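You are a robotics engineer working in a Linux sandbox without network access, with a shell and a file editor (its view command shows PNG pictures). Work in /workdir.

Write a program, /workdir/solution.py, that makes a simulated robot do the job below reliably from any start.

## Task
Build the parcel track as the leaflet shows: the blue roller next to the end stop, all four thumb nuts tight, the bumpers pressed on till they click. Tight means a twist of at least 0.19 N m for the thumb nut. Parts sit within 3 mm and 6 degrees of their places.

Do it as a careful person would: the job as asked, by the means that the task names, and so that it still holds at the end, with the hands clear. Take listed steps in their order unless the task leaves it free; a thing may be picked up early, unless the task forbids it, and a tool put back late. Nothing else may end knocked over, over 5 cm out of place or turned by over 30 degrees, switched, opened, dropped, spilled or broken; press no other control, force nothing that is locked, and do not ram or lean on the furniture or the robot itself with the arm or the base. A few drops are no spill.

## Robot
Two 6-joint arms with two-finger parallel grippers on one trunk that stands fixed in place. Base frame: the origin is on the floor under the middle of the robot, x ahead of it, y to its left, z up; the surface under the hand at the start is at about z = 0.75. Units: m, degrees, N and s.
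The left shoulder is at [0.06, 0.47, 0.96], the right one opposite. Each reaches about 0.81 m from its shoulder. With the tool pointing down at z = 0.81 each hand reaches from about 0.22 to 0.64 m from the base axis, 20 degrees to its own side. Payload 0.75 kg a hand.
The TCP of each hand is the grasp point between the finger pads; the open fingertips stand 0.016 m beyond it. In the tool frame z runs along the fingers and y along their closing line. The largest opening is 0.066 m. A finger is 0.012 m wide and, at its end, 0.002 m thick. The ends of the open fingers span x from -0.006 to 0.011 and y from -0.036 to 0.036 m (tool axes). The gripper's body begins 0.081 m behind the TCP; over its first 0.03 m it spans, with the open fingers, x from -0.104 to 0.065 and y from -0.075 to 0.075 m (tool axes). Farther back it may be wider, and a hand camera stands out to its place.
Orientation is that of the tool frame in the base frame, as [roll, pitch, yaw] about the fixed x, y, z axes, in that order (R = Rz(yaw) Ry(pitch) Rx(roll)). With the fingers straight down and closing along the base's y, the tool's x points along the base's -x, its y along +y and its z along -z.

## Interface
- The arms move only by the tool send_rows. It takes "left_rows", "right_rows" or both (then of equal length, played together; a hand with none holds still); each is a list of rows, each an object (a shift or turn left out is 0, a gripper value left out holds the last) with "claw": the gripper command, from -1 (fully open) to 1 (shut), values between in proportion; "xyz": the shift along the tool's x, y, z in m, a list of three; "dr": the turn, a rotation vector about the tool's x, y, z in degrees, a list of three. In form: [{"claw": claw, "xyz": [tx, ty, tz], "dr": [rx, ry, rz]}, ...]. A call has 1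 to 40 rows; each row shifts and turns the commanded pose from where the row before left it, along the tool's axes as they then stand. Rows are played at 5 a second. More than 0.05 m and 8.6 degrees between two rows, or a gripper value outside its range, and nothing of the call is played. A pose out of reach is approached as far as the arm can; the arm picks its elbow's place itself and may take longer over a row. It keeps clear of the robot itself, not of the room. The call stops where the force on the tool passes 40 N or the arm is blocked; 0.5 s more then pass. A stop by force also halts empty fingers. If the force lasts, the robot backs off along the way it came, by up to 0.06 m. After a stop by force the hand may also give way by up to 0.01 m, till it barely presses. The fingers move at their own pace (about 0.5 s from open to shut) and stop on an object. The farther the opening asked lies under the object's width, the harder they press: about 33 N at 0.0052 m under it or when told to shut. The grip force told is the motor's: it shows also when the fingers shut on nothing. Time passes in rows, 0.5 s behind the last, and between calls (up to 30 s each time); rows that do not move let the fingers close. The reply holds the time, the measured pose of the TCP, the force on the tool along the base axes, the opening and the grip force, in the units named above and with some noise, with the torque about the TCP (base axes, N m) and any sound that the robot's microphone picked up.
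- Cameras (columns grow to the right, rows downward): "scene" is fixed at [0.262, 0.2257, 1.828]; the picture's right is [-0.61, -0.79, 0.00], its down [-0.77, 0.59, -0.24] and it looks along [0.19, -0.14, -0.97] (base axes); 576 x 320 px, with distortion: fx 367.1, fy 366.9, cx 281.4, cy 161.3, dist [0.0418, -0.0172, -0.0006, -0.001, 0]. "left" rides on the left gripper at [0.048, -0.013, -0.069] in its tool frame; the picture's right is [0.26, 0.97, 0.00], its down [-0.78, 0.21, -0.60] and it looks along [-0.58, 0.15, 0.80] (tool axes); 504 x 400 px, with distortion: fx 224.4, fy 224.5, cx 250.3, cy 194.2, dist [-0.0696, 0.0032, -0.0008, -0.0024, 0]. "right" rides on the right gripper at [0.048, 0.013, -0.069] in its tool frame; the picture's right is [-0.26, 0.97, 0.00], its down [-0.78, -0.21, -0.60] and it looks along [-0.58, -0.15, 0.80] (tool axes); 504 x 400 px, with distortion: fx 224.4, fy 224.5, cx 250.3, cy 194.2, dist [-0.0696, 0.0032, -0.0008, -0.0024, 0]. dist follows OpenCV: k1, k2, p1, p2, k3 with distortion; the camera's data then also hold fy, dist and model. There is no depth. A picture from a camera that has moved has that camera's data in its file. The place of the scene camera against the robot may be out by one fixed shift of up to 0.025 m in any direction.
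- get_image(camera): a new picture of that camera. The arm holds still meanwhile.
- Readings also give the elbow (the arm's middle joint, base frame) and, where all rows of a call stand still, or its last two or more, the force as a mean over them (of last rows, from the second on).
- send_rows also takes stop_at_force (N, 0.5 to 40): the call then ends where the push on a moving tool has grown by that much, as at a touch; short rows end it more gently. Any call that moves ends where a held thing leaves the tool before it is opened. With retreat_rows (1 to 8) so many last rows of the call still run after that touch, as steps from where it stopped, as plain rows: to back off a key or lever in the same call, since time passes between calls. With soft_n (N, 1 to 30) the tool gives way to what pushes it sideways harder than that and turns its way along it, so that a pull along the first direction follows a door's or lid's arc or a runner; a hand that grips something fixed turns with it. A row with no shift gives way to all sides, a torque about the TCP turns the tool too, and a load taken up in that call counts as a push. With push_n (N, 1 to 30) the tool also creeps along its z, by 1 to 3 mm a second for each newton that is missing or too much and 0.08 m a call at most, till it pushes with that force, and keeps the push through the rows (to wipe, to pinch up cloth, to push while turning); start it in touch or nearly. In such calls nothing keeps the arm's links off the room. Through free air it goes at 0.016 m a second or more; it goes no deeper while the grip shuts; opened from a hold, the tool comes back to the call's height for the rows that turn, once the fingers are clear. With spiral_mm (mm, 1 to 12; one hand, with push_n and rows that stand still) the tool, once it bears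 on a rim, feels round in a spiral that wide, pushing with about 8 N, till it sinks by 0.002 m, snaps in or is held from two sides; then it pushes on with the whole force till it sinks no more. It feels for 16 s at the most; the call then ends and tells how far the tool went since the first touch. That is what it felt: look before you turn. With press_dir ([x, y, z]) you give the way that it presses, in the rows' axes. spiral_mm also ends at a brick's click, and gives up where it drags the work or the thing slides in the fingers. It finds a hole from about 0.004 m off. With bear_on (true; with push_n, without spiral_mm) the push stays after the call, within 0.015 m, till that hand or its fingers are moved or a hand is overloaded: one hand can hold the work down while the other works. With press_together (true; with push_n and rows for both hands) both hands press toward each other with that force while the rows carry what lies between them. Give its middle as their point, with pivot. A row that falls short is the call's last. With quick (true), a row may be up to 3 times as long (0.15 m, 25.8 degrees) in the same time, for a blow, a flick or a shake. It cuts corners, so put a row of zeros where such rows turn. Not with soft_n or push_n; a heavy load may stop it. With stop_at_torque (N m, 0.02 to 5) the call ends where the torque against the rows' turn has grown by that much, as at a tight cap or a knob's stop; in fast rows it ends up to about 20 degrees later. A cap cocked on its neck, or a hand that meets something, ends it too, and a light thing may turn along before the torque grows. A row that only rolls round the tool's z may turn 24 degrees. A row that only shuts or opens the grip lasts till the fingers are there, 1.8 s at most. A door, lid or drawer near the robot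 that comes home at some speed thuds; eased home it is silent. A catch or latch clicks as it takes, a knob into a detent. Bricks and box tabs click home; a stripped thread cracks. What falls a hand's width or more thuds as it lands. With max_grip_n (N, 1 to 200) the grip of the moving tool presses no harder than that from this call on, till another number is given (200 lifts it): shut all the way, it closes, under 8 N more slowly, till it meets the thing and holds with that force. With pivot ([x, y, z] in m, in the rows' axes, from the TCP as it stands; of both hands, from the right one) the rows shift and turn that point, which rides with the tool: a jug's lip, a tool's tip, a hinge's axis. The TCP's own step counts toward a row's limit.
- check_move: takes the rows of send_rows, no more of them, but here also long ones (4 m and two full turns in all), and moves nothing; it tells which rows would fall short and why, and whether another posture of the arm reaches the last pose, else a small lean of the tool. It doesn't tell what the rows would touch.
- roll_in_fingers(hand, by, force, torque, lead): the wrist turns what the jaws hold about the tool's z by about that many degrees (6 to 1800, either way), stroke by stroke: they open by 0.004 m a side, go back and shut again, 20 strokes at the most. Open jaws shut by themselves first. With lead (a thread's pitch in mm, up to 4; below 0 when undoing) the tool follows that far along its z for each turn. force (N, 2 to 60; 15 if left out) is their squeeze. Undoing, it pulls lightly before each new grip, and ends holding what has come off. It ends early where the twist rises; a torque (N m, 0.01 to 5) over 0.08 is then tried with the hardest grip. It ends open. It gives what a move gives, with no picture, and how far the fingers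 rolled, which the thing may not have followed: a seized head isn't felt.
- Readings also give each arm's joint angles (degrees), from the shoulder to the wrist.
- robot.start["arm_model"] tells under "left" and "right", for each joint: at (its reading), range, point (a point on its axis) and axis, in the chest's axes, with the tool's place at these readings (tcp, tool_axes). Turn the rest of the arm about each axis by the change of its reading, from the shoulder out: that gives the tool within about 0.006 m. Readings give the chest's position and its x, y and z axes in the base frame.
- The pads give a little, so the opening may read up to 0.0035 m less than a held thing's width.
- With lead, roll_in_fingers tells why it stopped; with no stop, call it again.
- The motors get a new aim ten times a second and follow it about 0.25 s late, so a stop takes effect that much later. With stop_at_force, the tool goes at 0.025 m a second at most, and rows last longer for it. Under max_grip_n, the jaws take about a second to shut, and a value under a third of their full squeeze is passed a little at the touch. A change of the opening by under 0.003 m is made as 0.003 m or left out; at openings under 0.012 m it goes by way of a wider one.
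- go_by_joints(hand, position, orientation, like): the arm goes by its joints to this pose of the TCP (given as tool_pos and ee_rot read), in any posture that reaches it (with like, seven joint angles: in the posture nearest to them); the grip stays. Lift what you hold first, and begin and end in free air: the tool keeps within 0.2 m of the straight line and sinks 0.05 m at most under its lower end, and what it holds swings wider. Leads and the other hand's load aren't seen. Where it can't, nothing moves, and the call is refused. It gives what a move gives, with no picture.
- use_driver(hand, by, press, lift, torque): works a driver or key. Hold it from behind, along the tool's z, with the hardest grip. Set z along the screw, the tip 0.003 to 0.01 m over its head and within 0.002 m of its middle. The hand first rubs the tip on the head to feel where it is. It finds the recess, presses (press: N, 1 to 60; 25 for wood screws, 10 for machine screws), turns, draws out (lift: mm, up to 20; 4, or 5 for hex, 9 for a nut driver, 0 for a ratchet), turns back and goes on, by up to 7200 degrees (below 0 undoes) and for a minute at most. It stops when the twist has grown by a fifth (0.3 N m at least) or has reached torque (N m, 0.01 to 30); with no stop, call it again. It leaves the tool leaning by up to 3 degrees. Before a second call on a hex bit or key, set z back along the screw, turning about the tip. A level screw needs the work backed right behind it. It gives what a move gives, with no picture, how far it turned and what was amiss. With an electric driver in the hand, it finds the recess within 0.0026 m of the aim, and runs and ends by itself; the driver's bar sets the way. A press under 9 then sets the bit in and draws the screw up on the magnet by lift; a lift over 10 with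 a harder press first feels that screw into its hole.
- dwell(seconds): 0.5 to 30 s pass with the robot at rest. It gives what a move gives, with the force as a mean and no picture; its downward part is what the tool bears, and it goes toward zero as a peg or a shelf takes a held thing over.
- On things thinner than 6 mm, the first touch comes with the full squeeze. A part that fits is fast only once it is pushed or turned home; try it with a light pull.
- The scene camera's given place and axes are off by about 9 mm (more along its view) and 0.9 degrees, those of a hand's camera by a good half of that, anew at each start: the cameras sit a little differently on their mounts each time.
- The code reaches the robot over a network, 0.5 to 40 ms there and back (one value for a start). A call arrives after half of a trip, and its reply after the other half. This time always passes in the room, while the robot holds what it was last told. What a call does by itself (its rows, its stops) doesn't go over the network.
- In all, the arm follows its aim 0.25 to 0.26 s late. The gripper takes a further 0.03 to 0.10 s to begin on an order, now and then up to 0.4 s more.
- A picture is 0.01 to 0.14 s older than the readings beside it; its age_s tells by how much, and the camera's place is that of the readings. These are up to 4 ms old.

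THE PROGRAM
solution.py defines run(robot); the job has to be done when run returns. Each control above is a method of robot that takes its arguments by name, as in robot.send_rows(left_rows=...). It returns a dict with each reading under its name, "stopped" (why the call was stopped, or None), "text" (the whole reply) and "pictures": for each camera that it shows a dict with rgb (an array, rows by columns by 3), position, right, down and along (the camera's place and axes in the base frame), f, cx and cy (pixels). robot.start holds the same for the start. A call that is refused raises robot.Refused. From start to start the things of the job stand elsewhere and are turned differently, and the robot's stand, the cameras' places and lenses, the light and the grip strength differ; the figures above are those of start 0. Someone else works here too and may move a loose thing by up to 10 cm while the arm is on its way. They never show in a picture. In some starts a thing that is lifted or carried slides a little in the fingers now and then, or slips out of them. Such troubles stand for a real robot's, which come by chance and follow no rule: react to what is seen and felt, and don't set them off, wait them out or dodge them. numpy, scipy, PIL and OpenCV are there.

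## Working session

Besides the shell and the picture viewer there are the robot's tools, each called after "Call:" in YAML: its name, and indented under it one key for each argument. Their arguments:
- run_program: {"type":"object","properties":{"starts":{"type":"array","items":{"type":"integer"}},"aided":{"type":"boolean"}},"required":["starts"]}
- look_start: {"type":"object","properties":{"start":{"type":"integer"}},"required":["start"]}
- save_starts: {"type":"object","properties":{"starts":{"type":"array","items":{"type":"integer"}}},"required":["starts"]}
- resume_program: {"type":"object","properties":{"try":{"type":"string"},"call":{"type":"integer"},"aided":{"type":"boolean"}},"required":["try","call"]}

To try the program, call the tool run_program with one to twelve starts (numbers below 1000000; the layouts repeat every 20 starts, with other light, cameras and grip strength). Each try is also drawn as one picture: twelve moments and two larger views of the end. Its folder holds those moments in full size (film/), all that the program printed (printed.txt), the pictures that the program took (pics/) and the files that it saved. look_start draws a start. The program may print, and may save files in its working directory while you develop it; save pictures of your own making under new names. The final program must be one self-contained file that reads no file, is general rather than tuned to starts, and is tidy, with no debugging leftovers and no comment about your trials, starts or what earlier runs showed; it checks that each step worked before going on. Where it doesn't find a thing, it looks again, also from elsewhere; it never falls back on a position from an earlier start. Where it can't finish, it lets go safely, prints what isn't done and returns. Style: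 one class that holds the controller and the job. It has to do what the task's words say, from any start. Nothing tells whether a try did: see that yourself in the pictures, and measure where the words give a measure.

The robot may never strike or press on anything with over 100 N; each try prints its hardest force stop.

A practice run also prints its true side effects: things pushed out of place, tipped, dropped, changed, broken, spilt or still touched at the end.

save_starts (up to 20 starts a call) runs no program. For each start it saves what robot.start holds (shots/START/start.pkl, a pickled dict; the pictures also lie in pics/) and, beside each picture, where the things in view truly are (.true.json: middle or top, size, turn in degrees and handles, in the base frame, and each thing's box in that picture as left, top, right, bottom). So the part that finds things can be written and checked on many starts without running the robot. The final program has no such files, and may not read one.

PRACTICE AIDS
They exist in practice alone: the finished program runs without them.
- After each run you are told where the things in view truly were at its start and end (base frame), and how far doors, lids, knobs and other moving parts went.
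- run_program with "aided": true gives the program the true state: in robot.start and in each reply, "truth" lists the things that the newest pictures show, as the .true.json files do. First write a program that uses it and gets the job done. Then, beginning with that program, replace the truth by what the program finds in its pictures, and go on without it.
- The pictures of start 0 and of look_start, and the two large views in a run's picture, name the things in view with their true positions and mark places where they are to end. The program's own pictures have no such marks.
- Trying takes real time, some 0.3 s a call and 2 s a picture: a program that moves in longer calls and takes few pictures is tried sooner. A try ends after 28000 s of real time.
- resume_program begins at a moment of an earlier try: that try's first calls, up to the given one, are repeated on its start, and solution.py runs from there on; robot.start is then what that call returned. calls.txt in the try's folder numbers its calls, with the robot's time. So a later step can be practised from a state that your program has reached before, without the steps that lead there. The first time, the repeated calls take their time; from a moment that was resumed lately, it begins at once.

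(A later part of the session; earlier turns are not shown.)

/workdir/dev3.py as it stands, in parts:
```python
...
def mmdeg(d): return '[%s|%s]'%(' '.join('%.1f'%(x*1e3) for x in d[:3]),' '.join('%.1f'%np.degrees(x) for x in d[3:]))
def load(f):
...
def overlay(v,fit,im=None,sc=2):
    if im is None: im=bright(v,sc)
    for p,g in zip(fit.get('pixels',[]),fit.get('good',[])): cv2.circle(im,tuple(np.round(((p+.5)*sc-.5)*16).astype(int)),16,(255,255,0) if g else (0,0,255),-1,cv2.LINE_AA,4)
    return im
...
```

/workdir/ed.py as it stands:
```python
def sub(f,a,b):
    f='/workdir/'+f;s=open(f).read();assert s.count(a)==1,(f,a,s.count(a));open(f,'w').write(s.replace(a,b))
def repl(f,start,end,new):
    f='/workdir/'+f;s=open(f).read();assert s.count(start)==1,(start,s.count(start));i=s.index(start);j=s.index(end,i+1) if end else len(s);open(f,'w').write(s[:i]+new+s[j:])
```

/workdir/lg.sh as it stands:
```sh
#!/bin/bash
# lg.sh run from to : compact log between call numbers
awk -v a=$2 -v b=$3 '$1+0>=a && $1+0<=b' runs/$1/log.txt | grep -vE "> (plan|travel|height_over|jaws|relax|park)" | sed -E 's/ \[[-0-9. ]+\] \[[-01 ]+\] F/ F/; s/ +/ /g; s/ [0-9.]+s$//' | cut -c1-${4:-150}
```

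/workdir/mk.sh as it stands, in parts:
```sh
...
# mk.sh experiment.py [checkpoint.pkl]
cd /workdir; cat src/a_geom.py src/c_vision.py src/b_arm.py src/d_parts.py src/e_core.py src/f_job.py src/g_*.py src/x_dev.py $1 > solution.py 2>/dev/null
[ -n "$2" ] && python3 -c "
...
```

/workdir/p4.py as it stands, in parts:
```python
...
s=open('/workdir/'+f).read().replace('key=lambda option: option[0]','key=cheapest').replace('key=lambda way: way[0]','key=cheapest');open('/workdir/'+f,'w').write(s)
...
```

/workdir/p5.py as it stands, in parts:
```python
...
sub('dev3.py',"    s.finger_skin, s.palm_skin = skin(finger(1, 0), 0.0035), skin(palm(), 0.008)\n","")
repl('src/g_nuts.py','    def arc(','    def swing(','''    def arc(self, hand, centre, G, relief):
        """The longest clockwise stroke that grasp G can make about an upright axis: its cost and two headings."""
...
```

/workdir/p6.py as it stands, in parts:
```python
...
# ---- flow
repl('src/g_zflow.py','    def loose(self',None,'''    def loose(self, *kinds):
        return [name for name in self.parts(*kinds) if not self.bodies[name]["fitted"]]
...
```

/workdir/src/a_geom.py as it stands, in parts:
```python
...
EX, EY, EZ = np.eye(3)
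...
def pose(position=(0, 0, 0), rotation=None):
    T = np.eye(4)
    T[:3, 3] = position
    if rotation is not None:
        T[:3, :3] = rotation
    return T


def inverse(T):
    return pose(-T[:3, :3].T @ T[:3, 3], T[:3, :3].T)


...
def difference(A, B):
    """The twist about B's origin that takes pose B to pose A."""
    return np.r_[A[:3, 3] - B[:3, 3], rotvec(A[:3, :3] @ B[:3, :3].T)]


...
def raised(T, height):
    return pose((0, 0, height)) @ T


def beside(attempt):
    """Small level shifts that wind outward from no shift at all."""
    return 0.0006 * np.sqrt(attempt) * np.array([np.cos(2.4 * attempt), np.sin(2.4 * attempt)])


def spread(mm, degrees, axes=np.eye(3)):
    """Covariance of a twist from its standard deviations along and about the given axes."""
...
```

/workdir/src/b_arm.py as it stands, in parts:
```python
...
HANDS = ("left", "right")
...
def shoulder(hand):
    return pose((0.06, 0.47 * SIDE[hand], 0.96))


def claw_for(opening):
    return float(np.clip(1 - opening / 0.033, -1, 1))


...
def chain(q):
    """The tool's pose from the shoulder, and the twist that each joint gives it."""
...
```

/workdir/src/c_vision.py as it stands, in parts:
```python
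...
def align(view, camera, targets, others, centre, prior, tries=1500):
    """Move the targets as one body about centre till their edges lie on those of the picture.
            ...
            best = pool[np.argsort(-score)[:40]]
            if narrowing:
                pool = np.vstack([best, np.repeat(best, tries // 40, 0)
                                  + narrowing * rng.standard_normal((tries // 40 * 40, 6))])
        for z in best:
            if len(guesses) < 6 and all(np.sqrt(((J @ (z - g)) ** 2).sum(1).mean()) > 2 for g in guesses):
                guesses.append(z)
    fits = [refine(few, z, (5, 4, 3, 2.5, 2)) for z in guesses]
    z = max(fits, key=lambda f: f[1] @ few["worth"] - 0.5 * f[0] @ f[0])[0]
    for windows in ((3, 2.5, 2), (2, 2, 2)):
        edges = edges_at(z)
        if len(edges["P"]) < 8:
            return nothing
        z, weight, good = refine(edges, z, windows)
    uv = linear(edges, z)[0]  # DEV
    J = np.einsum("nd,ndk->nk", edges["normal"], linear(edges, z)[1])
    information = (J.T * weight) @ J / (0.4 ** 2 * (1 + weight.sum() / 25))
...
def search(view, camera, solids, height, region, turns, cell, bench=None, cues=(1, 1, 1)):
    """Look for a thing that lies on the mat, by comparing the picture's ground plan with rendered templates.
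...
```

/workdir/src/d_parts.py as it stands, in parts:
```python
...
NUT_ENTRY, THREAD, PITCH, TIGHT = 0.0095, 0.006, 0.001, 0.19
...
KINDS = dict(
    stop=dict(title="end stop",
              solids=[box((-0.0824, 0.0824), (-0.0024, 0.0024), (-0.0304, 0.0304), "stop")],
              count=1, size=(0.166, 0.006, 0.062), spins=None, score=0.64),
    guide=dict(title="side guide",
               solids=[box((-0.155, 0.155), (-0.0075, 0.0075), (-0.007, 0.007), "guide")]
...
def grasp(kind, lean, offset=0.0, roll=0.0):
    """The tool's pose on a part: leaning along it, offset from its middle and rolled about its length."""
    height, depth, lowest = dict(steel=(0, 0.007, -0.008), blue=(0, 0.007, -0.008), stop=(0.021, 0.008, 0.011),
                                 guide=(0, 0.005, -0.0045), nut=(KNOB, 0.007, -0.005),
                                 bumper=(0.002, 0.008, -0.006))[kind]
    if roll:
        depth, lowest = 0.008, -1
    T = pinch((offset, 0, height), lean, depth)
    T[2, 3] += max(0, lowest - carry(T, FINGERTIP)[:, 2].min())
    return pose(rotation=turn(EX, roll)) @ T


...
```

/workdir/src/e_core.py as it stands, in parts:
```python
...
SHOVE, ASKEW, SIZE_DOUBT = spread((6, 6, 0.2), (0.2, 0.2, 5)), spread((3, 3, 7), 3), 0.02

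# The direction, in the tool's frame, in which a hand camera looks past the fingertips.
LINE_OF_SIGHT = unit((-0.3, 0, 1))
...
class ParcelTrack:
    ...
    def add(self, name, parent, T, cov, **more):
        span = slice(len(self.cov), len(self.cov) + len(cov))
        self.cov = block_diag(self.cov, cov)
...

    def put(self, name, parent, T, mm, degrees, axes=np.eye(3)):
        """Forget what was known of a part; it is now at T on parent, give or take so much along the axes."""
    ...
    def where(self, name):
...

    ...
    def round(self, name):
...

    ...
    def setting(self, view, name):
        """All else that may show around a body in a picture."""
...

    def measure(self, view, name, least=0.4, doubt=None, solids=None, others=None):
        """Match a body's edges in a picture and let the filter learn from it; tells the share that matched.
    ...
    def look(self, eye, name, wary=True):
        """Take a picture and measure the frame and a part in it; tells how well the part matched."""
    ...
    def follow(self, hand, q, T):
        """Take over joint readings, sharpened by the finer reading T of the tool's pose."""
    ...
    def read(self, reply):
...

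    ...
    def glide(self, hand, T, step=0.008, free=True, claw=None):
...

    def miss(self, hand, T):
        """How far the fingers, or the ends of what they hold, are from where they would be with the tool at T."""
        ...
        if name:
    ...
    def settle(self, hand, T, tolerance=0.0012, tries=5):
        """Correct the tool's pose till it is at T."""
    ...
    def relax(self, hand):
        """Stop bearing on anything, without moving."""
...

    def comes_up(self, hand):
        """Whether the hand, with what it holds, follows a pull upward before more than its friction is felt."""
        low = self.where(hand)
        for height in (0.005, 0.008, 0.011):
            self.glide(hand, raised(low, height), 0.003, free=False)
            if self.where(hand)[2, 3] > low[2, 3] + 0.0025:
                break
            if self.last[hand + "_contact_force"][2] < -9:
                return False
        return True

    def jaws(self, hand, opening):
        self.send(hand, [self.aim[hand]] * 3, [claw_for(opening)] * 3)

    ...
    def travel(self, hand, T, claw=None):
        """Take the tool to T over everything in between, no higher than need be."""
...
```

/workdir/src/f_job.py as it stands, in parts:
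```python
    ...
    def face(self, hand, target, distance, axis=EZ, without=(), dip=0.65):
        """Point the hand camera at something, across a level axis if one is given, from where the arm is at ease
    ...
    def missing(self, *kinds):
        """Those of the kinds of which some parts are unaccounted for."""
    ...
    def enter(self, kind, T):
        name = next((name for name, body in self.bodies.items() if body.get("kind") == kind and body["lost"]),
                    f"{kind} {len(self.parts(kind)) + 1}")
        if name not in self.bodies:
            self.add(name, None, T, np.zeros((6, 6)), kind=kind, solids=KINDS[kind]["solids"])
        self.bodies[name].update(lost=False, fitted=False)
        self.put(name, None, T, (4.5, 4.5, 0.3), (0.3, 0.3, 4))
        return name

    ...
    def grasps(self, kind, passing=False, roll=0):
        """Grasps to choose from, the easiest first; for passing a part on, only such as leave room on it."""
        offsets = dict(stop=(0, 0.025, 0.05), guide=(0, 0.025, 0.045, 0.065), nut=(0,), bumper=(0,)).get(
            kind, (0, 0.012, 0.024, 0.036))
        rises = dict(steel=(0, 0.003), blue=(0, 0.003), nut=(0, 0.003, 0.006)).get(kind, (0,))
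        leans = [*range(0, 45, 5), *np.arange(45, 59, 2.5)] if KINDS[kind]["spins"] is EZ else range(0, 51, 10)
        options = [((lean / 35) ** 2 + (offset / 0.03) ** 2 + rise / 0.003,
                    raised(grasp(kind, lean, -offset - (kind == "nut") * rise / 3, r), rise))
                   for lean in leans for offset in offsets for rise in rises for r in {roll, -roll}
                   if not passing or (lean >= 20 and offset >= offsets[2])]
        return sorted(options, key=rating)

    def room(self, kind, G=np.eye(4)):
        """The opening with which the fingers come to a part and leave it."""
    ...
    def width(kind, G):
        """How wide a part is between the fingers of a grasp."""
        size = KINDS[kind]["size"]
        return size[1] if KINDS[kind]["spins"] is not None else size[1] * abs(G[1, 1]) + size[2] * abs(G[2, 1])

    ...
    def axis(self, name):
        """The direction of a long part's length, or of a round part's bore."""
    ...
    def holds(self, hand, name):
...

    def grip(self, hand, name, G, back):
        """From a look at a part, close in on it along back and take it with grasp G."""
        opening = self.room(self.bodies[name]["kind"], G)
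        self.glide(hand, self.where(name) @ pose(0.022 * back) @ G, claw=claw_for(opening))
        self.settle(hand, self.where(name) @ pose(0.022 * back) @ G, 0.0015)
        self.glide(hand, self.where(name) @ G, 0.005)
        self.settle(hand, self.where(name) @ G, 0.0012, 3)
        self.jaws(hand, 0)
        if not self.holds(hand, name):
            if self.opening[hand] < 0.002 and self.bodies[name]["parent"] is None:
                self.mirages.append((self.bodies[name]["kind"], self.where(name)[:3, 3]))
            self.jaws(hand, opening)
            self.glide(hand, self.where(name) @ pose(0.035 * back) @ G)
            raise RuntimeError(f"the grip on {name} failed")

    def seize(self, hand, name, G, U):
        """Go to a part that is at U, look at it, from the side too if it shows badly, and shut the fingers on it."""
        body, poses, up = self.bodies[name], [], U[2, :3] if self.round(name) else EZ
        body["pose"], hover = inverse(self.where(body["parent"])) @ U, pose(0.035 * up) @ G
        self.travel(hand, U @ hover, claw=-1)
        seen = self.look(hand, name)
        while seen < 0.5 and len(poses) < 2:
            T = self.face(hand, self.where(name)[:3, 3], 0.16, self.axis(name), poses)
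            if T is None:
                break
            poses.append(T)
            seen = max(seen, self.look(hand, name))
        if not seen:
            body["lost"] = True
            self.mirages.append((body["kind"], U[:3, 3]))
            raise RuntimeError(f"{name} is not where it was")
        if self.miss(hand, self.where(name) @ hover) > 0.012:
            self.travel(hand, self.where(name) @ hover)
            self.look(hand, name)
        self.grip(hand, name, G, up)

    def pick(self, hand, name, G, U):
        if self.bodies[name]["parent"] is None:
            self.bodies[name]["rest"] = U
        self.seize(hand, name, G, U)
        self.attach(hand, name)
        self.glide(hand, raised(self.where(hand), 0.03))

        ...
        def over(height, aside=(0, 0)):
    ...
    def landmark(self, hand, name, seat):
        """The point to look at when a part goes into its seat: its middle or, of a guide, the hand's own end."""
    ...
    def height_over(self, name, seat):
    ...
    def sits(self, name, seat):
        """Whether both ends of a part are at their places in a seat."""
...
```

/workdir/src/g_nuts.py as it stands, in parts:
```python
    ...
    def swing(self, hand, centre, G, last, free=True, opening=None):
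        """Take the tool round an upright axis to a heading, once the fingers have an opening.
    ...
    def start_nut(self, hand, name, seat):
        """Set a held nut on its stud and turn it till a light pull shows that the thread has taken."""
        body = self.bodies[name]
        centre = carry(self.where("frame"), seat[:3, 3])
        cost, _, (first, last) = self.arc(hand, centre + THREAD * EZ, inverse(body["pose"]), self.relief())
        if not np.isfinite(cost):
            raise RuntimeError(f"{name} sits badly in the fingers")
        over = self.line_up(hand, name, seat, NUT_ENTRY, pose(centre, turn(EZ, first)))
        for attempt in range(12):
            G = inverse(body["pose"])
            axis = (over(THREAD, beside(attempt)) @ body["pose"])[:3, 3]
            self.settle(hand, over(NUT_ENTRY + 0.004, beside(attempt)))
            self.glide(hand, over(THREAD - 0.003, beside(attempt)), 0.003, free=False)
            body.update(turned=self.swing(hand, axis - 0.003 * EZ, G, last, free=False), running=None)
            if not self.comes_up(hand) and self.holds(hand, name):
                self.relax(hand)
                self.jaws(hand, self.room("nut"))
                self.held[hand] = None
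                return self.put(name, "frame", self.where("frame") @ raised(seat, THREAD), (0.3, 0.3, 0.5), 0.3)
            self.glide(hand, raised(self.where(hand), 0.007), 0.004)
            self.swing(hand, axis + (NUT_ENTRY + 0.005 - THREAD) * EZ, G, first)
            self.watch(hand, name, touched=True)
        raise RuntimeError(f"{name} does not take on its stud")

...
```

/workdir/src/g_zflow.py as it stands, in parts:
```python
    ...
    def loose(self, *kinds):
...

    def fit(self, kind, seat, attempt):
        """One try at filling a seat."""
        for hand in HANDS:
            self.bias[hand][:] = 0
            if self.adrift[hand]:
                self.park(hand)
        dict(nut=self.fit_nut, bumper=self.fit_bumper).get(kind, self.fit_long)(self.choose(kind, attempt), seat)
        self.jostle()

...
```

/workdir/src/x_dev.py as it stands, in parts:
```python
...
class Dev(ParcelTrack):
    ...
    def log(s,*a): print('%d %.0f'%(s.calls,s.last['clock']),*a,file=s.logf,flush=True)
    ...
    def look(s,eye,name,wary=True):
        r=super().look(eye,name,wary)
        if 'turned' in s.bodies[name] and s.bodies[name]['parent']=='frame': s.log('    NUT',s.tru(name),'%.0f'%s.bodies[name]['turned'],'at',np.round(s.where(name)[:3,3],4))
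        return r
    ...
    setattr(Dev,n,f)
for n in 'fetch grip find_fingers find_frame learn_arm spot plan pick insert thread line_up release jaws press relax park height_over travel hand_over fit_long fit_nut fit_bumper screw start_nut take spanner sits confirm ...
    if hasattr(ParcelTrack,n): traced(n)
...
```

View /workdir/v/m.png

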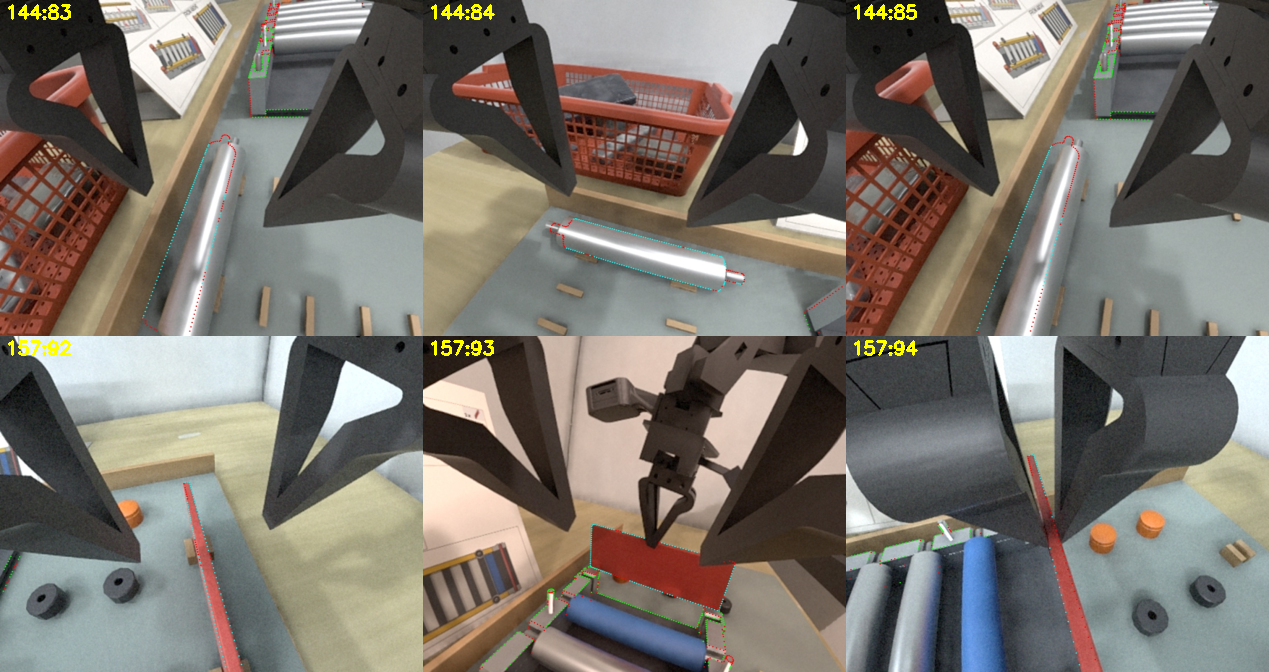

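```bash
cd /workdir && ./lg.sh 034_start155 362 463 132 | grep -vE "frame (ok|NO)|> (face|watch)" | cut -c1-132 | head -150
```

```text
362 724 drive l 6 [-0.4 -0.7 0.3|-0.0 0.2 -0.1] F [1.9, -1.0, -4.9]
362 724 > confirm left guide 2
363 724 v129 r guide 2 ok 0.83 216 [-0.4 -0.3 0.1|0.0 -0.8 -0.1] far 1.5
363 724 > sits guide 2
363 724 sits True [-0.1 0.3 0.2 0.1 0.2 0.1]
364 731 drive r 26 [0.1 0.8 0.9|-0.1 -0.4 0.1] F [5.4, -2.2, 0.6]
364 731 DONE guide 2 None
364 731 CHECKPOINT 10
364 731 STEP 11 nut [ 0.076 -0.115 0.023] 0
364 731 > fit_nut nut 2
364 731 > spanner nut 2
364 731 spanner right lean 55.0 [-0.0059 0. 0.0102] 6.9117619666186245 [-322.5 -347.5] [-322.5 -347.5]
364 731 > stand_up nut 2
364 731 > inspect nut 2
365 737 drive l 27 [1.0 0.2 1.1|0.1 -0.1 -0.1] F [6.3, 2.1, 0.1]
366 742 drive r 20 [-1.7 -0.8 0.2|0.0 0.2 -0.1] F [-5.7, -3.5, 2.2]
366 742 face right dist 150 [ 0.3 0.52 -0.8 ] [ 24. 29. 96. 20. 39. -48.]
367 742 AXIS [0. 0. 1.] None
367 742 > take right nut 2
367 742 > pick right nut 2
367 742 > seize right nut 2
368 755 drive r 37 [0.7 -1.1 -0.4|-0.4 0.1 0.3] F [-6.4, -5.9, 3.0]
369 755 v131 r nut 2 ok 0.73 96 [0.5 -0.6 0.9|-0.2 -0.2 0.0] far 0.7
369 755 > grip right nut 2
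370 757 drive r 2 [-0.1 -1.1 -0.9|-0.3 -0.0 -0.1] F [-5.9, -7.2, 3.1]
371 759 drive r 5 [0.2 -0.5 -0.8|-0.1 -0.1 -0.1] F [-4.8, -5.1, 3.3]
372 760 op 0.0245 32.9 F [-6.2, -6.9, 4.0] [0.02, 0.05, -0.12] at [ 0.4988 -0.1986 0.7763]
373 762 drive r 4 [0.4 0.3 -1.3|-0.1 -0.0 0.2] F [8.1, 8.0, -5.7]
373 762 > start_nut right nut 2
373 762 > line_up right nut 2 0.0095
374 771 drive r 38 [2.2 -1.1 6.0|0.5 -0.5 -0.3] F [0.3, 0.6, 2.0]
375 771 v132 r nut 2 ok 0.68 100 [-2.8 -2.0 -0.6|0.4 -0.4 0.0] far 0.9 SHIFTED
376 772 drive r 2 [0.5 1.3 4.4|0.2 -0.2 -0.0] F [-13.3, -7.8, 0.8]
377 774 drive r 3 [-0.5 1.7 0.4|0.1 -0.1 0.3] F [-4.9, -3.0, 2.0]
378 775 drive r 1 [0.5 0.7 3.9|0.2 -0.3 -0.1] F [8.5, 4.9, -4.3]
379 776 drive r 1 [0.1 1.0 3.4|0.4 -0.2 0.1] F [2.1, 1.3, 1.8]
380 777 drive r 1 [-0.6 0.8 -1.1|0.2 0.2 0.1] F [-3.6, -1.3, 2.1]
381 777 v133 r nut 2 ok 0.63 96 [-0.2 -0.1 0.0|0.1 0.1 -0.0] far 0.4
382 778 drive r 1 [-0.2 -0.3 -2.5|0.2 0.2 -0.1] F [3.0, 1.1, 2.5]
383 780 drive r 3 [2.5 1.6 7.6|0.6 -0.8 0.0] F [1.7, 0.8, 1.9]
384 781 drive r 4 [0.3 0.8 2.5|0.8 -0.2 -0.2] F [-10.5, -9.1, 3.4]
384 781 > comes_up right
385 782 drive r 2 [2.0 1.2 5.8|0.3 -0.5 -0.2] F [-1.0, -0.3, -4.8]
386 784 drive r 2 [1.6 0.7 6.8|0.3 -0.4 -0.3] F [8.9, 7.0, -4.2]
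387 786 drive r 4 [2.8 -1.4 1.8|0.0 -0.4 -0.2] F [-5.6, -1.8, 2.3]
388 786 v134 r nut 2 ok 0.67 89 [-0.3 -0.1 -0.3|-0.2 0.1 -0.0] far 1.0
389 787 drive r 1 [0.2 1.3 2.7|0.2 -0.4 0.2] F [16.1, 8.8, -4.7]
390 788 drive r 1 [-0.6 -0.5 -3.4|-0.1 0.4 -0.2] F [-10.1, -4.9, 2.0]
391 789 drive r 1 [-0.9 -0.2 -2.3|-0.3 0.4 0.0] F [0.8, 1.5, -4.2]
392 790 drive r 1 [-0.2 0.1 -0.4|-0.2 0.2 0.0] F [6.3, 3.5, -4.7]
393 792 drive r 4 [0.3 -0.2 4.6|0.0 0.1 0.0] F [-10.3, -6.2, 7.9]
394 793 drive r 4 [2.1 0.2 3.9|0.4 -0.5 0.4] F [-8.4, -9.3, 2.2]
394 793 > comes_up right
395 795 drive r 2 [-0.3 2.0 4.3|0.3 -0.0 0.2] F [2.6, 2.9, -4.9]
396 796 drive r 2 [-0.2 2.3 3.8|0.3 -0.5 0.2] F [3.1, 2.7, -3.0]
397 798 drive r 4 [1.2 0.4 0.8|-0.0 -0.2 -0.0] F [-4.7, -2.2, 0.8]
398 798 v135 r nut 2 ok 0.59 85 [-2.2 -1.3 0.0|-0.2 -0.6 -0.0] far 1.3 SHIFTED
399 800 drive r 4 [-0.7 1.6 4.7|0.5 -0.3 0.3] F [-13.7, -6.1, 2.9]
400 802 drive r 4 [-0.2 1.5 3.8|0.2 -0.3 0.6] F [-7.0, -8.5, 1.6]
400 802 > comes_up right
401 803 drive r 2 [1.2 2.5 9.1|0.5 -0.7 0.2] F [7.2, 6.7, -5.4]
402 804 drive r 2 [0.6 1.1 4.3|0.2 -0.1 -0.0] F [7.2, 6.2, -4.8]
403 806 drive r 4 [0.5 -1.5 0.6|0.3 -0.1 -0.2] F [-13.9, -6.5, 1.7]
404 806 v136 r nut 2 ok 0.54 63 [0.2 0.1 -0.0|1.5 -2.0 -0.0] far 1.5
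405 808 drive r 2 [-1.1 1.0 0.5|0.2 0.0 0.0] F [-15.3, -8.1, 1.8]
406 809 drive r 1 [-0.3 0.3 0.3|0.1 0.0 0.3] F [-7.5, -4.2, 1.1]
407 811 drive r 4 [1.5 1.2 5.5|0.3 -0.7 -0.0] F [-10.3, -5.6, 3.0]
407 811 FAIL 11 nut the right arm cannot reach there ['fit_nut', 'start_nut', 'swing', 'reach']
408 812 op 0.0261 0.0 F [-0.1, 0.5, -0.7] [-0.01, 0.03, 0.02] at [0.2983 0.5601 0.9509]
409 813 op 0.0362 0.0 F [2.1, 0.4, -0.4] [0.03, 0.11, -0.01] at [0.2982 0.5604 0.9509]
410 814 op 0.0241 33.1 F [-9.2, -5.2, -0.8] [0.11, -0.11, -0.02] at [ 0.686 -0.0541 0.8489]
410 814 > comes_up right
411 815 drive r 2 [0.8 0.3 3.0|-0.1 -0.1 -0.0] F [2.2, 0.7, -4.0]
412 817 drive r 6 [1.6 -0.6 1.8|-0.1 -0.3 -0.3] F [0.9, 0.4, -4.3]
412 817 > set_down right nut 2
413 823 drive r 21 [-0.0 0.6 0.5|-0.3 -0.3 0.6] F [0.5, 1.5, 2.4]
414 823 v137 r nut 2 ok 0.51 56 [-0.1 0.0 -0.0|0.1 -0.2 0.0] far 0.6
415 824 drive r 1 [-0.7 1.0 -0.4|-0.2 -0.1 0.1] F [-3.2, -10.5, 2.5]
416 827 drive r 8 [-0.3 0.4 1.1|-0.1 -0.2 0.2] F [-5.1, -10.6, 5.3]
416 827 > release right nut 2
417 828 op 0.0241 32.8 F [1.0, 3.2, -0.7] [-0.11, -0.04, -0.15] at [0.4141 0.1002 0.7764]
418 829 op 0.0362 0.0 F [-1.1, -2.9, -1.2] [0.06, -0.02, 0.14] at [0.414 0.1003 0.7765]
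419 831 drive r 6 [0.6 0.4 0.4|0.0 -0.1 -0.2] F [4.5, 11.6, -5.5]
420 831 v138 r nut 2 ok 0.83 102 [1.5 1.2 -0.2|-0.0 -0.5 -0.0] far 1.2
420 831 AXIS [-0.01 0. 1. ] None
421 840 drive r 38 [-1.2 0.8 0.3|-0.2 -0.1 -0.2] F [5.1, -1.6, -0.8]
421 840 > survey
422 840 > spot
422 840 v139 s bumper 1 ok 1.00 33 [-0.4 0.7 -0.1|-0.0 0.0 0.0] far 0.2
422 840 v139 s bumper 2 ok 1.00 25 [-0.2 0.3 -0.0|-0.0 0.0 0.0] far 0.1
422 840 v139 s nut 1 ok 0.77 27 [-0.7 1.7 -0.1|0.0 -0.0 0.0] far 0.4
422 840 v139 s nut 2 ok 0.77 27 [-0.6 1.7 -0.1|0.0 -0.0 -0.0] far 0.4
422 840 v139 s nut 3 ok 0.77 23 [0.3 -0.7 0.0|0.0 0.0 0.0] far 0.2
422 840 v139 s nut 4 ok 0.81 26 [-0.6 -0.9 0.0|-0.0 0.0 -0.0] far 0.2
422 840 STEP 11 nut [ 0.076 -0.115 0.023] 1
422 840 > fit_nut nut 4
422 840 > spanner nut 4
422 840 spanner right lean 55.0 [-0.0059 0. 0.0102] 6.919924435967749 [-322.5 -347.5] [-322.5 -347.5]
422 840 > stand_up nut 4
422 840 > inspect nut 4
423 848 drive r 22 [-0.6 0.3 -1.1|-0.2 0.1 -0.1] F [-6.6, -3.9, 1.1]
423 848 face right dist 150 [ 0.55 0.24 -0.8 ] [26. 37. 82. 1. 41. 4.]
424 848 AXIS [0. 0. 1.] None
424 848 > take right nut 4
424 848 > pick right nut 4
424 848 > seize right nut 4
425 859 drive r 29 [-0.6 0.3 1.2|0.6 0.1 -0.2] F [-9.4, -1.5, 2.6]
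426 859 v141 r nut 4 ok 0.55 70 [1.0 0.5 -0.0|0.1 -0.0 0.0] far 0.6
426 859 > grip right nut 4
427 861 drive r 2 [0.8 -0.9 0.0|-0.0 0.0 -0.0] F [-11.9, -2.3, 3.2]
428 863 drive r 5 [-0.5 0.0 -0.1|0.2 0.1 0.0] F [-10.5, -2.5, 4.9]
429 864 op 0.0245 33.1 F [-10.9, -2.3, 3.9] [-0.06, 0.02, 0.06] at [ 0.5774 -0.2078 0.7772]
430 866 drive r 4 [0.2 0.2 0.5|0.0 -0.0 -0.2] F [13.3, 2.4, -5.4]
430 866 > start_nut right nut 4
430 866 > line_up right nut 4 0.0095
431 873 drive r 30 [0.2 2.7 4.9|0.3 -0.4 0.2] F [2.0, 1.3, 3.0]
432 873 v142 r nut 4 ok 0.64 91 [-3.0 -2.2 -0.1|0.2 -0.1 -0.0] far 0.9 SHIFTED
433 875 drive r 2 [1.4 1.0 3.3|0.3 -0.3 -0.0] F [-14.0, -8.0, 2.6]
434 877 drive r 3 [1.7 -0.1 4.6|0.3 -0.7 -0.1] F [3.5, 1.6, 2.9]
435 878 drive r 1 [-1.4 -1.2 -4.8|-0.6 0.7 0.1] F [-13.6, -7.5, 1.8]
436 879 drive r 2 [2.5 0.8 7.1|0.3 -0.7 -0.0] F [10.6, 6.5, -4.6]
437 880 drive r 2 [1.1 0.8 3.5|0.5 -0.2 -0.0] F [1.6, 1.0, 2.1]
438 881 drive r 1 [0.7 -0.4 0.6|0.1 -0.1 -0.1] F [2.3, 1.6, 1.4]
439 881 v143 r nut 4 ok 0.61 93 [-0.3 -0.1 0.0|0.0 0.0 -0.0] far 0.4
440 883 drive r 5 [0.0 -0.7 4.6|0.1 0.1 -0.0] F [-9.8, -6.1, 7.8]
441 883 TEXT send_rows ['stops so far: 1, the hardest at 40 N', 'stopped in row 6 (right hand): the force on the tool passed its lim
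441 885 BELIEVE right [ 6.2 4.4 -8. -52.8 13. 65.6]
441 885 drive r 4 [1.2 1.1 2.8|0.5 0.1 1.8] F [7.1, 8.2, 0.6]
441 885 > comes_up right
442 885 TEXT send_rows ['stops so far: 1, the hardest at 40 N'] None
442 887 drive r 2 [-0.1 -0.4 -5.1|0.4 0.4 0.3] F [26.4, 21.3, -15.7]
443 887 TEXT send_rows ['stops so far: 1, the hardest at 40 N'] None
443 888 op 0.0247 33.0 F [6.1, 5.6, -2.8] [-0.16, 0.07, -0.1] at [ 0.6822 -0.0569 0.8548]
444 888 TEXT send_rows ['stops so far: 1, the hardest at 40 N'] None
444 889 op 0.0356 0.1 F [10.8, 10.1, -3.7] [0.08, -0.02, 0.06] at [ 0.6832 -0.0562 0.8571]
444 889 > screw right nut 4
445 889 TEXT send_rows ['stops so far: 1, the hardest at 40 N'] None
445 891 BELIEVE right [-0.4 -0.9 -0.5 1.3 -0.2 -1.2]
445 891 drive r 3 [6.7 -0.9 20.9|1.5 -1.6 -0.2] F [-6.8, -2.2, -0.1]
446 891 v144 r nut 4 NO 0.10 13 [0.3 -0.2 -0.2|0.0 0.0 0.0] far 0.8
446 891 NUT None 23 at [ 0.6833 -0.0569 0.8329]
447 891 TEXT send_rows ['stops so far: 1, the hardest at 40 N'] None
447 893 BELIEVE right [-0. -0.6 0.7 1.1 -0.1 -1.2]
447 893 drive r 5 [-1.9 0.2 2.6|0.1 0.1 0.4] F [-7.1, -3.3, 2.0]
448 893 TEXT send_rows ['stops so far: 1, the hardest at 40 N'] None
448 894 BELIEVE right [ 0. -0.2 0. 1.2 0.1 -1.1]
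448 894 drive r 1 [-0.5 1.3 3.1|0.4 -0.0 0.3] F [-12.9, -7.3, 2.1]
449 894 TEXT send_rows ['stops so far: 1, the hardest at 40 N'] None
449 896 drive r 4 [-1.5 2.8 0.6|0.1 -0.3 0.3] F [-10.7, -9.8, 3.0]
449 896 FAIL 11 nut nut 4 is not between the fingers ['fit_nut', 'screw']
```

```bash
cd /workdir && cat > sn.py <<'EOF'
#!/usr/bin/env python3
# start_nut attempts: height miss/Fz after lowering, after the swing, and of the pull
import sys,glob,re
for d in sorted(glob.glob('/workdir/runs/%s_start*'%sys.argv[1])):
    L=open(d+'/log.txt').read().split('\n');out=[];dr=[];on=False
    for i,l in enumerate(L):
        if '> start_nut' in l: on=True;out.append('|')
        if '> screw' in l or 'FAIL' in l: on=False;out.append('OK' if 'screw' in l and 'FAIL' not in l else 'F')
        m=re.search(r'drive \w \d+ \[\S+ \S+ (\S+)\|.*F \[(\S+), (\S+), (\S+)\]',l)
        if m: dr.append((float(m[1]),float(m[4])))
        if on and '> comes_up' in l: out.append('%.1f/%.0f>%.1f/%.0f'%(dr[-2]+dr[-1]))
    print(d[-3:],' '.join(out))
EOF
chmod +x sn.py; ./sn.py 034
```

```text
140 | 2.5/6>2.3/4 OK | 2.7/11>3.0/2 OK | 2.7/7>3.0/-0 OK | 3.2/11>3.2/2 OK
141 F | 2.5/4>2.2/-2 OK F | 2.7/12>2.4/1 OK | 2.3/5>2.1/2 OK | 2.0/6>1.8/3 OK
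142 | 2.0/5>2.4/2 OK | 2.6/6>2.5/6 OK | 6.8/3>3.6/4 OK | 3.3/8>3.2/3 OK
144 F | 2.2/7>2.2/1 OK F | 2.6/8>2.5/-0 OK | 2.0/7>2.0/-4 OK | 2.0/7>1.8/3 OK
145 | 2.6/5>2.2/3 OK | 2.6/8>2.7/2 OK F | 3.2/7>3.3/6 OK | 4.9/12>2.7/1 OK
146 F | 2.1/6>1.9/4 OK | 3.0/12>2.9/4 OK | 2.9/8>3.0/1 OK | 3.5/9>3.7/8 OK
147 | 2.6/10>2.6/3 OK | 3.5/8>3.2/10 OK | 3.1/6>2.9/6 OK | 3.8/11>3.4/6 OK
148 | 2.0/12>2.2/3 OK | 2.6/10>2.7/-0 OK F | 1.7/5>1.6/1 OK | 3.2/10>3.2/8 OK
150 | 2.5/8>2.6/2 OK | 2.7/8>2.8/-2 OK | 4.9/14>4.6/5 OK | 2.9/12>2.9/10 OK
153 | 2.6/5>2.2/4 OK | 2.8/5>3.0/1 OK | 2.0/5>2.0/1 OK | 1.8/6>1.6/4 OK
155 | 7.6/2>2.5/3 4.6/8>3.9/2 4.7/3>3.8/2 F | 4.6/8>2.8/1 OK F F | 4.5/5>4.2/5 5.2/4>4.2/3 2.4/4>2.4/-1 OK | 4.8/11>4.0/5 1.9/8>2.1/2 OK | 1.9/5>1.8/2 OK F F F F F F F
157 F F F F F F F
```

```bash
cd /workdir && ./lg.sh 034_start141 356 366 130 | grep -vE "frame (ok|NO)|> (face|watch)" | tail -16; echo; ./lg.sh 034_start144 560 568 130 | grep -vE "frame (ok|NO)|> (face|watch)" | tail -14
```

```text
356 784 face right dist 150 [ 0.3 0.52 -0.8 ] [ 6. 18. 114. 26. 41. -72.]
357 784 AXIS [0. 0. 1.] None
357 784 > take right nut 2
357 784 > pick right nut 2
357 784 > seize right nut 2
358 791 drive r 9 [-1.2 0.2 -0.7|0.1 0.4 -0.3] F [-5.8, -0.2, 0.1]
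359 791 v128 r nut 2 ok 0.80 82 [-0.0 1.3 0.3|-0.0 -0.0 0.0] far 0.8
359 791 > grip right nut 2
360 793 drive r 2 [-0.2 0.2 0.2|-0.0 0.1 0.0] F [-3.4, 0.0, 2.7]
361 795 drive r 5 [0.5 0.2 0.4|0.2 -0.3 0.1] F [-3.8, 0.2, 2.5]
362 796 op 0.0 25.8 F [-3.3, -0.4, 2.3] [-0.01, 0.07, 0.07] at [ 0.4637 -0.3468 0.7791]
363 798 op 0.036 0.0 F [-3.5, -0.9, 2.2] [0.04, 0.12, 0.13] at [ 0.4635 -0.3474 0.7787]
364 799 drive r 5 [-1.3 -0.2 -0.9|0.0 0.1 0.0] F [-1.1, -0.1, -4.6]
364 799 FAIL 11 nut the grip on nut 2 failed ['fit_nut', 'take', 'pick', 'seize', 'grip']
365 800 op 0.066 0.1 F [2.8, 0.4, -0.7] [0.02, -0.01, 0.0] at [0.2991 0.5594 0.9507]
366 802 op 0.066 0.0 F [2.7, 0.0, -1.5] [0.03, -0.03, 0.0] at [0.2991 0.5594 0.9507]

562 1083 drive r 1 [-1.4 -1.5 -1.2|-0.1 0.2 -0.0] F [-6.9, -3.7, 1.1]
563 1083 TEXT send_rows ['stops so far: 1, the hardest at 61 N'] None
563 1085 drive r 5 [1.8 1.7 1.7|-0.0 -0.1 -0.1] F [-7.4, -3.8, 2.8]
564 1085 TEXT send_rows ['stops so far: 1, the hardest at 61 N'] None
564 1086 drive r 1 [0.3 0.6 -0.4|-0.1 -0.1 -0.0] F [9.6, 5.5, -3.8]
565 1086 TEXT send_rows ['stops so far: 1, the hardest at 61 N'] None
565 1087 op 0.0 25.7 F [8.0, 4.5, -4.4] [-0.15, 0.09, 0.0] at [ 0.4842 -0.2466 0.7785]
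566 1087 TEXT send_rows ['stops so far: 1, the hardest at 61 N'] None
566 1089 op 0.036 0.2 F [8.5, 4.1, -3.5] [-0.17, 0.04, 0.0] at [ 0.4841 -0.2462 0.7787]
567 1089 TEXT send_rows ['stops so far: 1, the hardest at 61 N'] None
567 1091 drive r 5 [0.3 -0.7 0.9|0.2 -0.1 0.2] F [-0.3, 0.6, -4.7]
567 1091 FAIL 12 nut the grip on nut 1 failed ['fit_nut', 'take', 'pick', 'seize', 'grip']
568 1091 TEXT send_rows ['stops so far: 1, the hardest at 61 N'] None
568 1092 op 0.026 0.0 F [-1.5, -0.4, -1.8] [0.06, -0.22, 0.02] at [0.2984 0.5604 0.9529]
```

```bash
cd /workdir && grep -h -E "FAIL" runs/0[12]*/log.txt | grep -iE "slip|left the|leaves|no longer|lost" | cut -c1-260 | sort | uniq | head -20; grep -l -iE "FAIL.*(slip|left the|leaves|no longer)" runs/0[12]*/log.txt | tr '\n' ' '
```

```text
271 516 FAIL 10 guide the left arm was stopped: stopped in row 6 (left hand): the held thing left the tool; the commanded pose is now the measured one ['fit_long', 'fetch', 'pick', 'glide', 'drive', 'drive', 'send', 'send']
287 566 FAIL 9 guide the left arm was stopped: stopped in row 8 (left hand): the held thing left the tool; the commanded pose is now the measured one ['fit_long', 'thread', 'line_up', 'travel', 'drive', 'drive', 'send', 'send']
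350 603 FAIL 9 guide the left arm was stopped: stopped in row 6 (left hand): the held thing left the tool; the commanded pose is now the measured one ['fit_long', 'fetch', 'pick', 'glide', 'drive', 'drive', 'send', 'send']
365 635 FAIL 9 guide the left arm was stopped: stopped in row 6 (left hand): the held thing left the tool; the commanded pose is now the measured one ['fit_long', 'thread', 'line_up', 'travel', 'drive', 'drive', 'send', 'send']
414 718 FAIL 10 guide the left arm was stopped: stopped in row 6 (left hand): the held thing left the tool; the commanded pose is now the measured one ['fit_long', 'fetch', 'pick', 'glide', 'drive', 'drive', 'send', 'send']
runs/021_start53/log.txt runs/024_start70/log.txt runs/025_start117/log.txt 
```

```bash
cd /workdir && python3 - <<'EOF'
import glob,re,collections
import numpy as np
res=collections.defaultdict(list);n=collections.Counter()
for f in sorted(glob.glob('runs/02[4-9]_*/log.txt')+glob.glob('runs/034_*/log.txt')):
    first=None
    for l in open(f):
        m=re.search(r'> line_up \w+ (\w+)',l)
        if m: first=m[1];n[first]+=1
        m=re.search(r'v\d+ [lr] (\w+) \d ok \S+ \d+ \[(\S+) (\S+) (\S+)\|(\S+) (\S+) (\S+)\]',l)
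        if m and first==m[1]:
            v=np.array(m.groups()[1:],float)
            if abs(v[2])>3.5 or np.linalg.norm(v[:3])>7 or np.linalg.norm(v[3:])>8: res[first].append((f[5:8]+f[14:-8],np.round(v).astype(int).tolist()))
            first=None
for k,v in res.items(): print(k,len(v),'of',n[k],v[:14])
print(n)
EOF
```

```text
nut 1 of 126 [('02475', [-1, 8, 2, 0, 0, 0])]
stop 2 of 38 [('02483', [-12, -2, 5, -1, -6, 1]), ('034157', [-6, -1, -12, -4, 1, -1])]
guide 1 of 65 [('025100', [0, -1, -4, 3, -1, 0])]
steel 4 of 216 [('025109', [0, -1, -4, 0, 0, 0]), ('034144', [-8, 0, 4, 0, 1, 0]), ('034146', [0, 0, -5, 0, 0, 0]), ('034146', [2, -1, -6, 0, 0, 0])]
Counter({'steel': 216, 'nut': 126, 'guide': 65, 'bumper': 59, 'stop': 38, 'blue': 34})
```

```bash
cd /workdir && grep -h -A3 "> fetch stop" runs/034_*/log.txt runs/029_*/log.txt 2>/dev/null | grep " plan " | grep -v ">" | sed -E 's/.*grasp \[([^]]*)\] tool z \[([^]]*)\].*/\1 | \2/' | awk '{printf "%s/%s ", $1, $NF} END{print ""}' ; python3 - <<'EOF'
from ed import *
sub('src/f_job.py','''        return size[1] if KINDS[kind]["spins"] is not None else size[1] * abs(G[1, 1]) + size[2] * abs(G[2, 1])''',
'''        return size[1] * abs(G[1, 1]) + size[2] * abs(G[2, 1]) if kind == "guide" else size[1]''')
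repl('src/f_job.py','    def grip(self, hand, name, G, back):','    def pick(self, hand','''    def grip(self, hand, name, G, back):
        """From a look at a part, close in on it along back and, unless a finger lands on something, take it."""
        opening = self.room(self.bodies[name]["kind"], G)
        self.glide(hand, self.where(name) @ pose(0.022 * back) @ G, claw=claw_for(opening))
        self.settle(hand, self.where(name) @ pose(0.022 * back) @ G, 0.0015)
        self.glide(hand, self.where(name) @ G, 0.005)
        short = difference(inverse(self.where(name)) @ self.where(hand), G)[:3] @ back
        if short < 0.005 or np.abs(self.last[hand + "_contact_force"][2]) < 9:
            self.settle(hand, self.where(name) @ G, 0.0012, 3)
            self.jaws(hand, 0)
            if self.holds(hand, name):
                return
            if self.opening[hand] < 0.002 and self.bodies[name]["parent"] is None:
                self.mirages.append((self.bodies[name]["kind"], self.where(name)[:3, 3]))
            self.jaws(hand, opening)
        self.glide(hand, self.where(name) @ pose(0.035 * back) @ G)
        raise RuntimeError(f"the grip on {name} failed")

    def seize(self, hand, name, G, U):
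        """Go to a part that is at U, look at it and shut the fingers on it. A poor match is not believed: the
        part is then looked at from the side."""
        body, poses, up = self.bodies[name], [], U[2, :3] if self.round(name) else EZ
        body["pose"], hover = inverse(self.where(body["parent"])) @ U, pose(0.035 * up) @ G
        self.travel(hand, U @ hover, claw=-1)
        seen = self.look(hand, name)
        while seen < 0.5 and len(poses) < 2:
            T = self.face(hand, self.where(name)[:3, 3], 0.16, self.axis(name), poses)
            if T is None:
                break
            if not poses and body["parent"] is None:
                self.put(name, None, self.where(name), *ON_MAT)
            poses.append(T)
            seen = max(seen, self.look(hand, name))
        if not seen:
            body["lost"] = True
            self.mirages.append((body["kind"], U[:3, 3]))
            raise RuntimeError(f"{name} is not where it was")
        if self.miss(hand, self.where(name) @ hover) > 0.012:
            self.travel(hand, self.where(name) @ hover)
            self.look(hand, name, wary=not poses)
        self.grip(hand, name, G, up)

''')
sub('src/f_job.py','self.put(name, None, T, (4.5, 4.5, 0.3), (0.3, 0.3, 4))','self.put(name, None, T, *ON_MAT)')
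sub('src/e_core.py','''# The direction, in the tool's''','''# How well, in mm and degrees, the pose of a part that has just been found on the mat is known.
ON_MAT = (4.5, 4.5, 0.3), (0.3, 0.3, 4)

# The direction, in the tool's''')
repl('src/e_core.py','    def comes_up(self, hand):','    def jaws(self','''    def comes_up(self, hand):
        """Whether the hand, with what it holds, follows a pull upward, or springs up as the pull is eased."""
        low = self.where(hand)
        for height in (0.005, 0.008, 0.011):
            self.glide(hand, raised(low, height), 0.003, free=False)
            if self.where(hand)[2, 3] > low[2, 3] + 0.0025:
                break
            if self.last[hand + "_contact_force"][2] < -9:
                self.relax(hand)
                return self.where(hand)[2, 3] > low[2, 3] + 0.003
        return True

''')
sub('src/g_nuts.py','''            self.glide(hand, over(THREAD - 0.003, beside(attempt)), 0.003, free=False)
            body.update(turned=self.swing(hand, axis - 0.003 * EZ, G, last, free=False), running=None)
            if not self.comes_up(hand) and self.holds(hand, name):
                self.relax(hand)
''','''            for depth in (0.003, 0.005, 0.007):
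                self.glide(hand, over(THREAD - depth, beside(attempt)), 0.003, free=False)
                if self.height_over(name, seat) < THREAD + 0.0006 or self.last[hand + "_contact_force"][2] > 9:
                    break
            body.update(turned=self.swing(hand, axis - depth * EZ, G, last, free=False), running=None)
            if not self.comes_up(hand) and self.holds(hand, name):
''')
sub('src/d_parts.py','stop=(0.021, 0.008, 0.011)','stop=(0.016, 0.008, 0.006)')
sub('src/f_job.py','''range(0, 51, 10)
''','''range(0, 51, 10)
        leans = leans[:-1] if kind == "stop" else leans
''')
sub('src/g_zflow.py','''    def fit(self, kind, seat, attempt):''','''    def dropped_in(self, kind, seat):
        """Look whether a part that has gone missing is in its seat; tells whether that finishes the step."""
        T = self.where("frame") @ seat
        name, hand = self.enter(kind, T), HANDS[int(T[1, 3] < 0)]
        body = self.bodies[name]
        self.put(name, "frame", T, (2, 2, 4), 2)
        body["lost"] = True
        self.face(hand, self.landmark(hand, name, seat), 0.15, self.axis(name))
        body["lost"] = self.look(hand, name, wary=False) < 0.55
        body["fitted"] = not body["lost"] and not self.round(name) and self.sits(name, seat)
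        return body["fitted"]

    def fit(self, kind, seat, attempt):''')
sub('src/g_zflow.py','''        dict(nut=self.fit_nut''','''        begun = any(self.bodies[name]["parent"] for name in self.loose(kind))
        if attempt and self.missing(kind) and not begun and self.dropped_in(kind, seat):
            return
        dict(nut=self.fit_nut''')
sub('src/f_job.py','''self.add(name, None, T, np.zeros((6, 6)), kind=kind, solids=KINDS[kind]["solids"])''','''self.add(name, None, T, np.zeros((6, 6)), kind=kind, solids=KINDS[kind]["solids"], turned=0, running=None)''')
sub('src/x_dev.py',"if 'turned' in s.bodies[name] and s.bodies","if s.bodies[name]['kind']=='nut' and 'turned' in s.bodies[name] and s.bodies")
sub('src/x_dev.py',"inspect stand_up'","inspect stand_up dropped_in'")
EOF
grep -n "def ends" -A3 src/e_core.py
```

```text
-0./-0.94 2./-1. 1./-0.98 2./-1. -0./-0.94 1./-0.98 2./-1. 2./-1. 2./-1. -25./-0.94 -25./-0.94 1./-0.98 
116:    def ends(self, name):
117-        """The two points of a part, in its own axes, at which it meets the frame."""
118-        return np.outer((-1, 1), EX) * min(STUD_Y, KINDS[self.bodies[name]["kind"]]["size"][0] / 2)
119-
```

```bash
cd /workdir && python3 - <<'EOF'
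from ed import *
sub('src/g_zflow.py','''        body["lost"] = True
        self.face''','''        self.face''')
EOF
cat > t97.py <<'EOF'
from dev3 import *
def step(s,f,name,wary):
    d=pickle.load(open(f,'rb'))
    for h in HANDS: s.follow(h,d['state']['q'][h],shoulder(h)@chain(d['state']['q'][h])[0]);s.opening[h]=d['state']['opening'][h]
    class R:
        def get_image(_,camera): return dict(pictures={camera:d['raw']})
    s.robot=R();r=s.look(d['eye'],name,wary);print(f[-8:],'%.2f'%r,np.round(s.where(name)[:3,3]*1e3,1))
P='runs/034_start144/v%03d.pkl';name='steel 1'
s,v=load(P%83);print('before',np.round(s.where(name)[:3,3]*1e3,1),'true 601 345 771')
step(s,P%83,name,True);s.put(name,None,s.where(name),*ON_MAT);step(s,P%84,name,True);step(s,P%85,name,False)
s,v=load(P%83);s.measure(v,'frame');T=pose((.601,.345,.771),s.where(name)[:3,:3]);ims=[]
for dx in (-.002,0,.002,.007):
    U=pose((dx,0,0))@T;fit=align(v,s.where(v['name']),[(KINDS['steel']['solids'],U)],s.setting(v,name),U[:3,3],spread((.7,2,.5),.3));print(dx,'%.2f'%fit['share'],fit['count'],mmdeg(fit['twist']))
    ims.append(overlay(v,fit)[::-1,::-1][300:,330:630])
cv2.imwrite('v/m.png',np.hstack(ims))
EOF
OMP_NUM_THREADS=1 python3 t97.py
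```

```text
before [603.2 347.9 771. ] true 601 345 771
v083.pkl 0.43 [608.8 346.5 771. ]
v084.pkl 0.61 [604.7 345.4 771. ]
v085.pkl 0.49 [608.5 344.7 771. ]
-0.002 0.68 115 [0.7 2.2 -0.3|0.1 0.0 0.1]
0 0.68 115 [-1.2 2.1 -0.5|0.1 -0.0 0.2]
0.002 0.67 112 [-3.1 2.1 -0.6|0.1 -0.0 0.1]
0.007 0.39 90 [1.4 -0.9 0.5|-0.1 -0.0 0.1]
```

View /workdir/v/m.png

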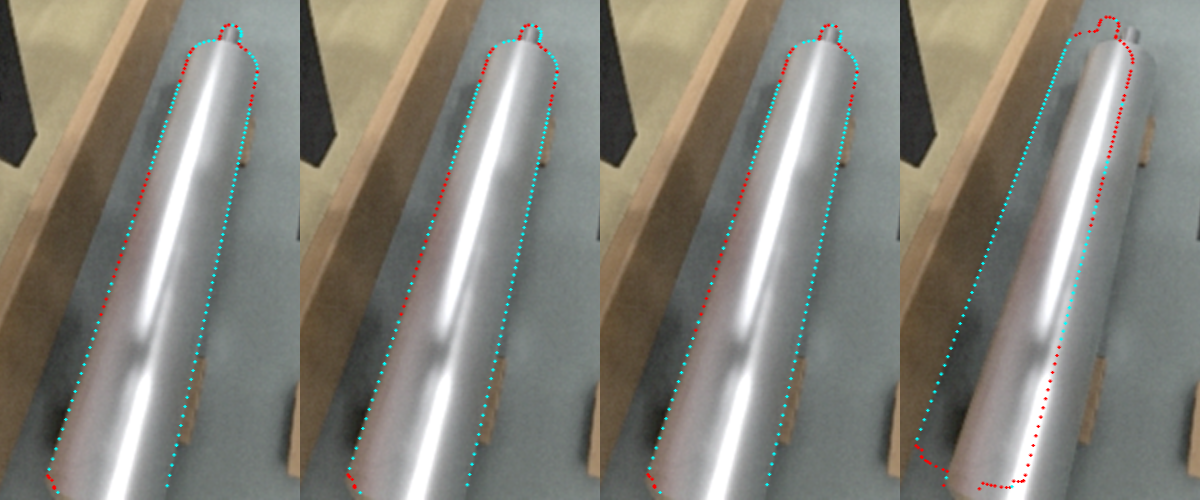

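```bash
cd /workdir && cat > t98.py <<'EOF'
import dev3
from dev3 import *
code=open('src/c_vision.py').read().replace('''    z = max(fits, key=''','''    for g,f in zip(guesses,fits): print('  guess',mmdeg(root@g),'->',mmdeg(root@f[0]),'w %.0f good %.0f of %.0f pen %.1f'%(f[1]@few["worth"],f[2]@few["worth"],few["worth"].sum(),.5*f[0]@f[0]))
    z = max(fits, key=''')
P='runs/034_start144/v%03d.pkl';name='steel 1'
s,v=load(P%83);s.measure(v,'frame');exec(code,dev3.__dict__);print(s.measure(v,name,doubt=SHOVE))
EOF
OMP_NUM_THREADS=1 python3 t98.py
```

```text
  guess [0.0 0.0 0.0|0.0 0.0 0.0] -> [-0.1 0.5 -0.0|-0.0 0.0 -0.1] w 8 good 22 of 154 pen 0.0
  guess [5.6 -3.1 1.0|0.2 0.0 -0.2] -> [6.1 -1.6 0.8|0.1 -0.1 0.3] w 48 good 68 of 154 pen 1.3
  guess [0.0 0.0 0.0|0.0 0.0 0.0] -> [-0.1 0.5 -0.0|-0.0 0.0 -0.1] w 8 good 20 of 154 pen 0.0
  guess [23.5 -0.3 0.3|0.1 -0.1 0.3] -> [23.4 -0.6 -0.5|-0.1 -0.0 0.2] w 49 good 60 of 154 pen 4.9
  guess [23.6 0.9 0.3|-0.1 0.1 0.4] -> [23.5 0.5 -0.5|-0.1 -0.0 0.2] w 50 good 62 of 154 pen 4.9
0.42283686100182943
```

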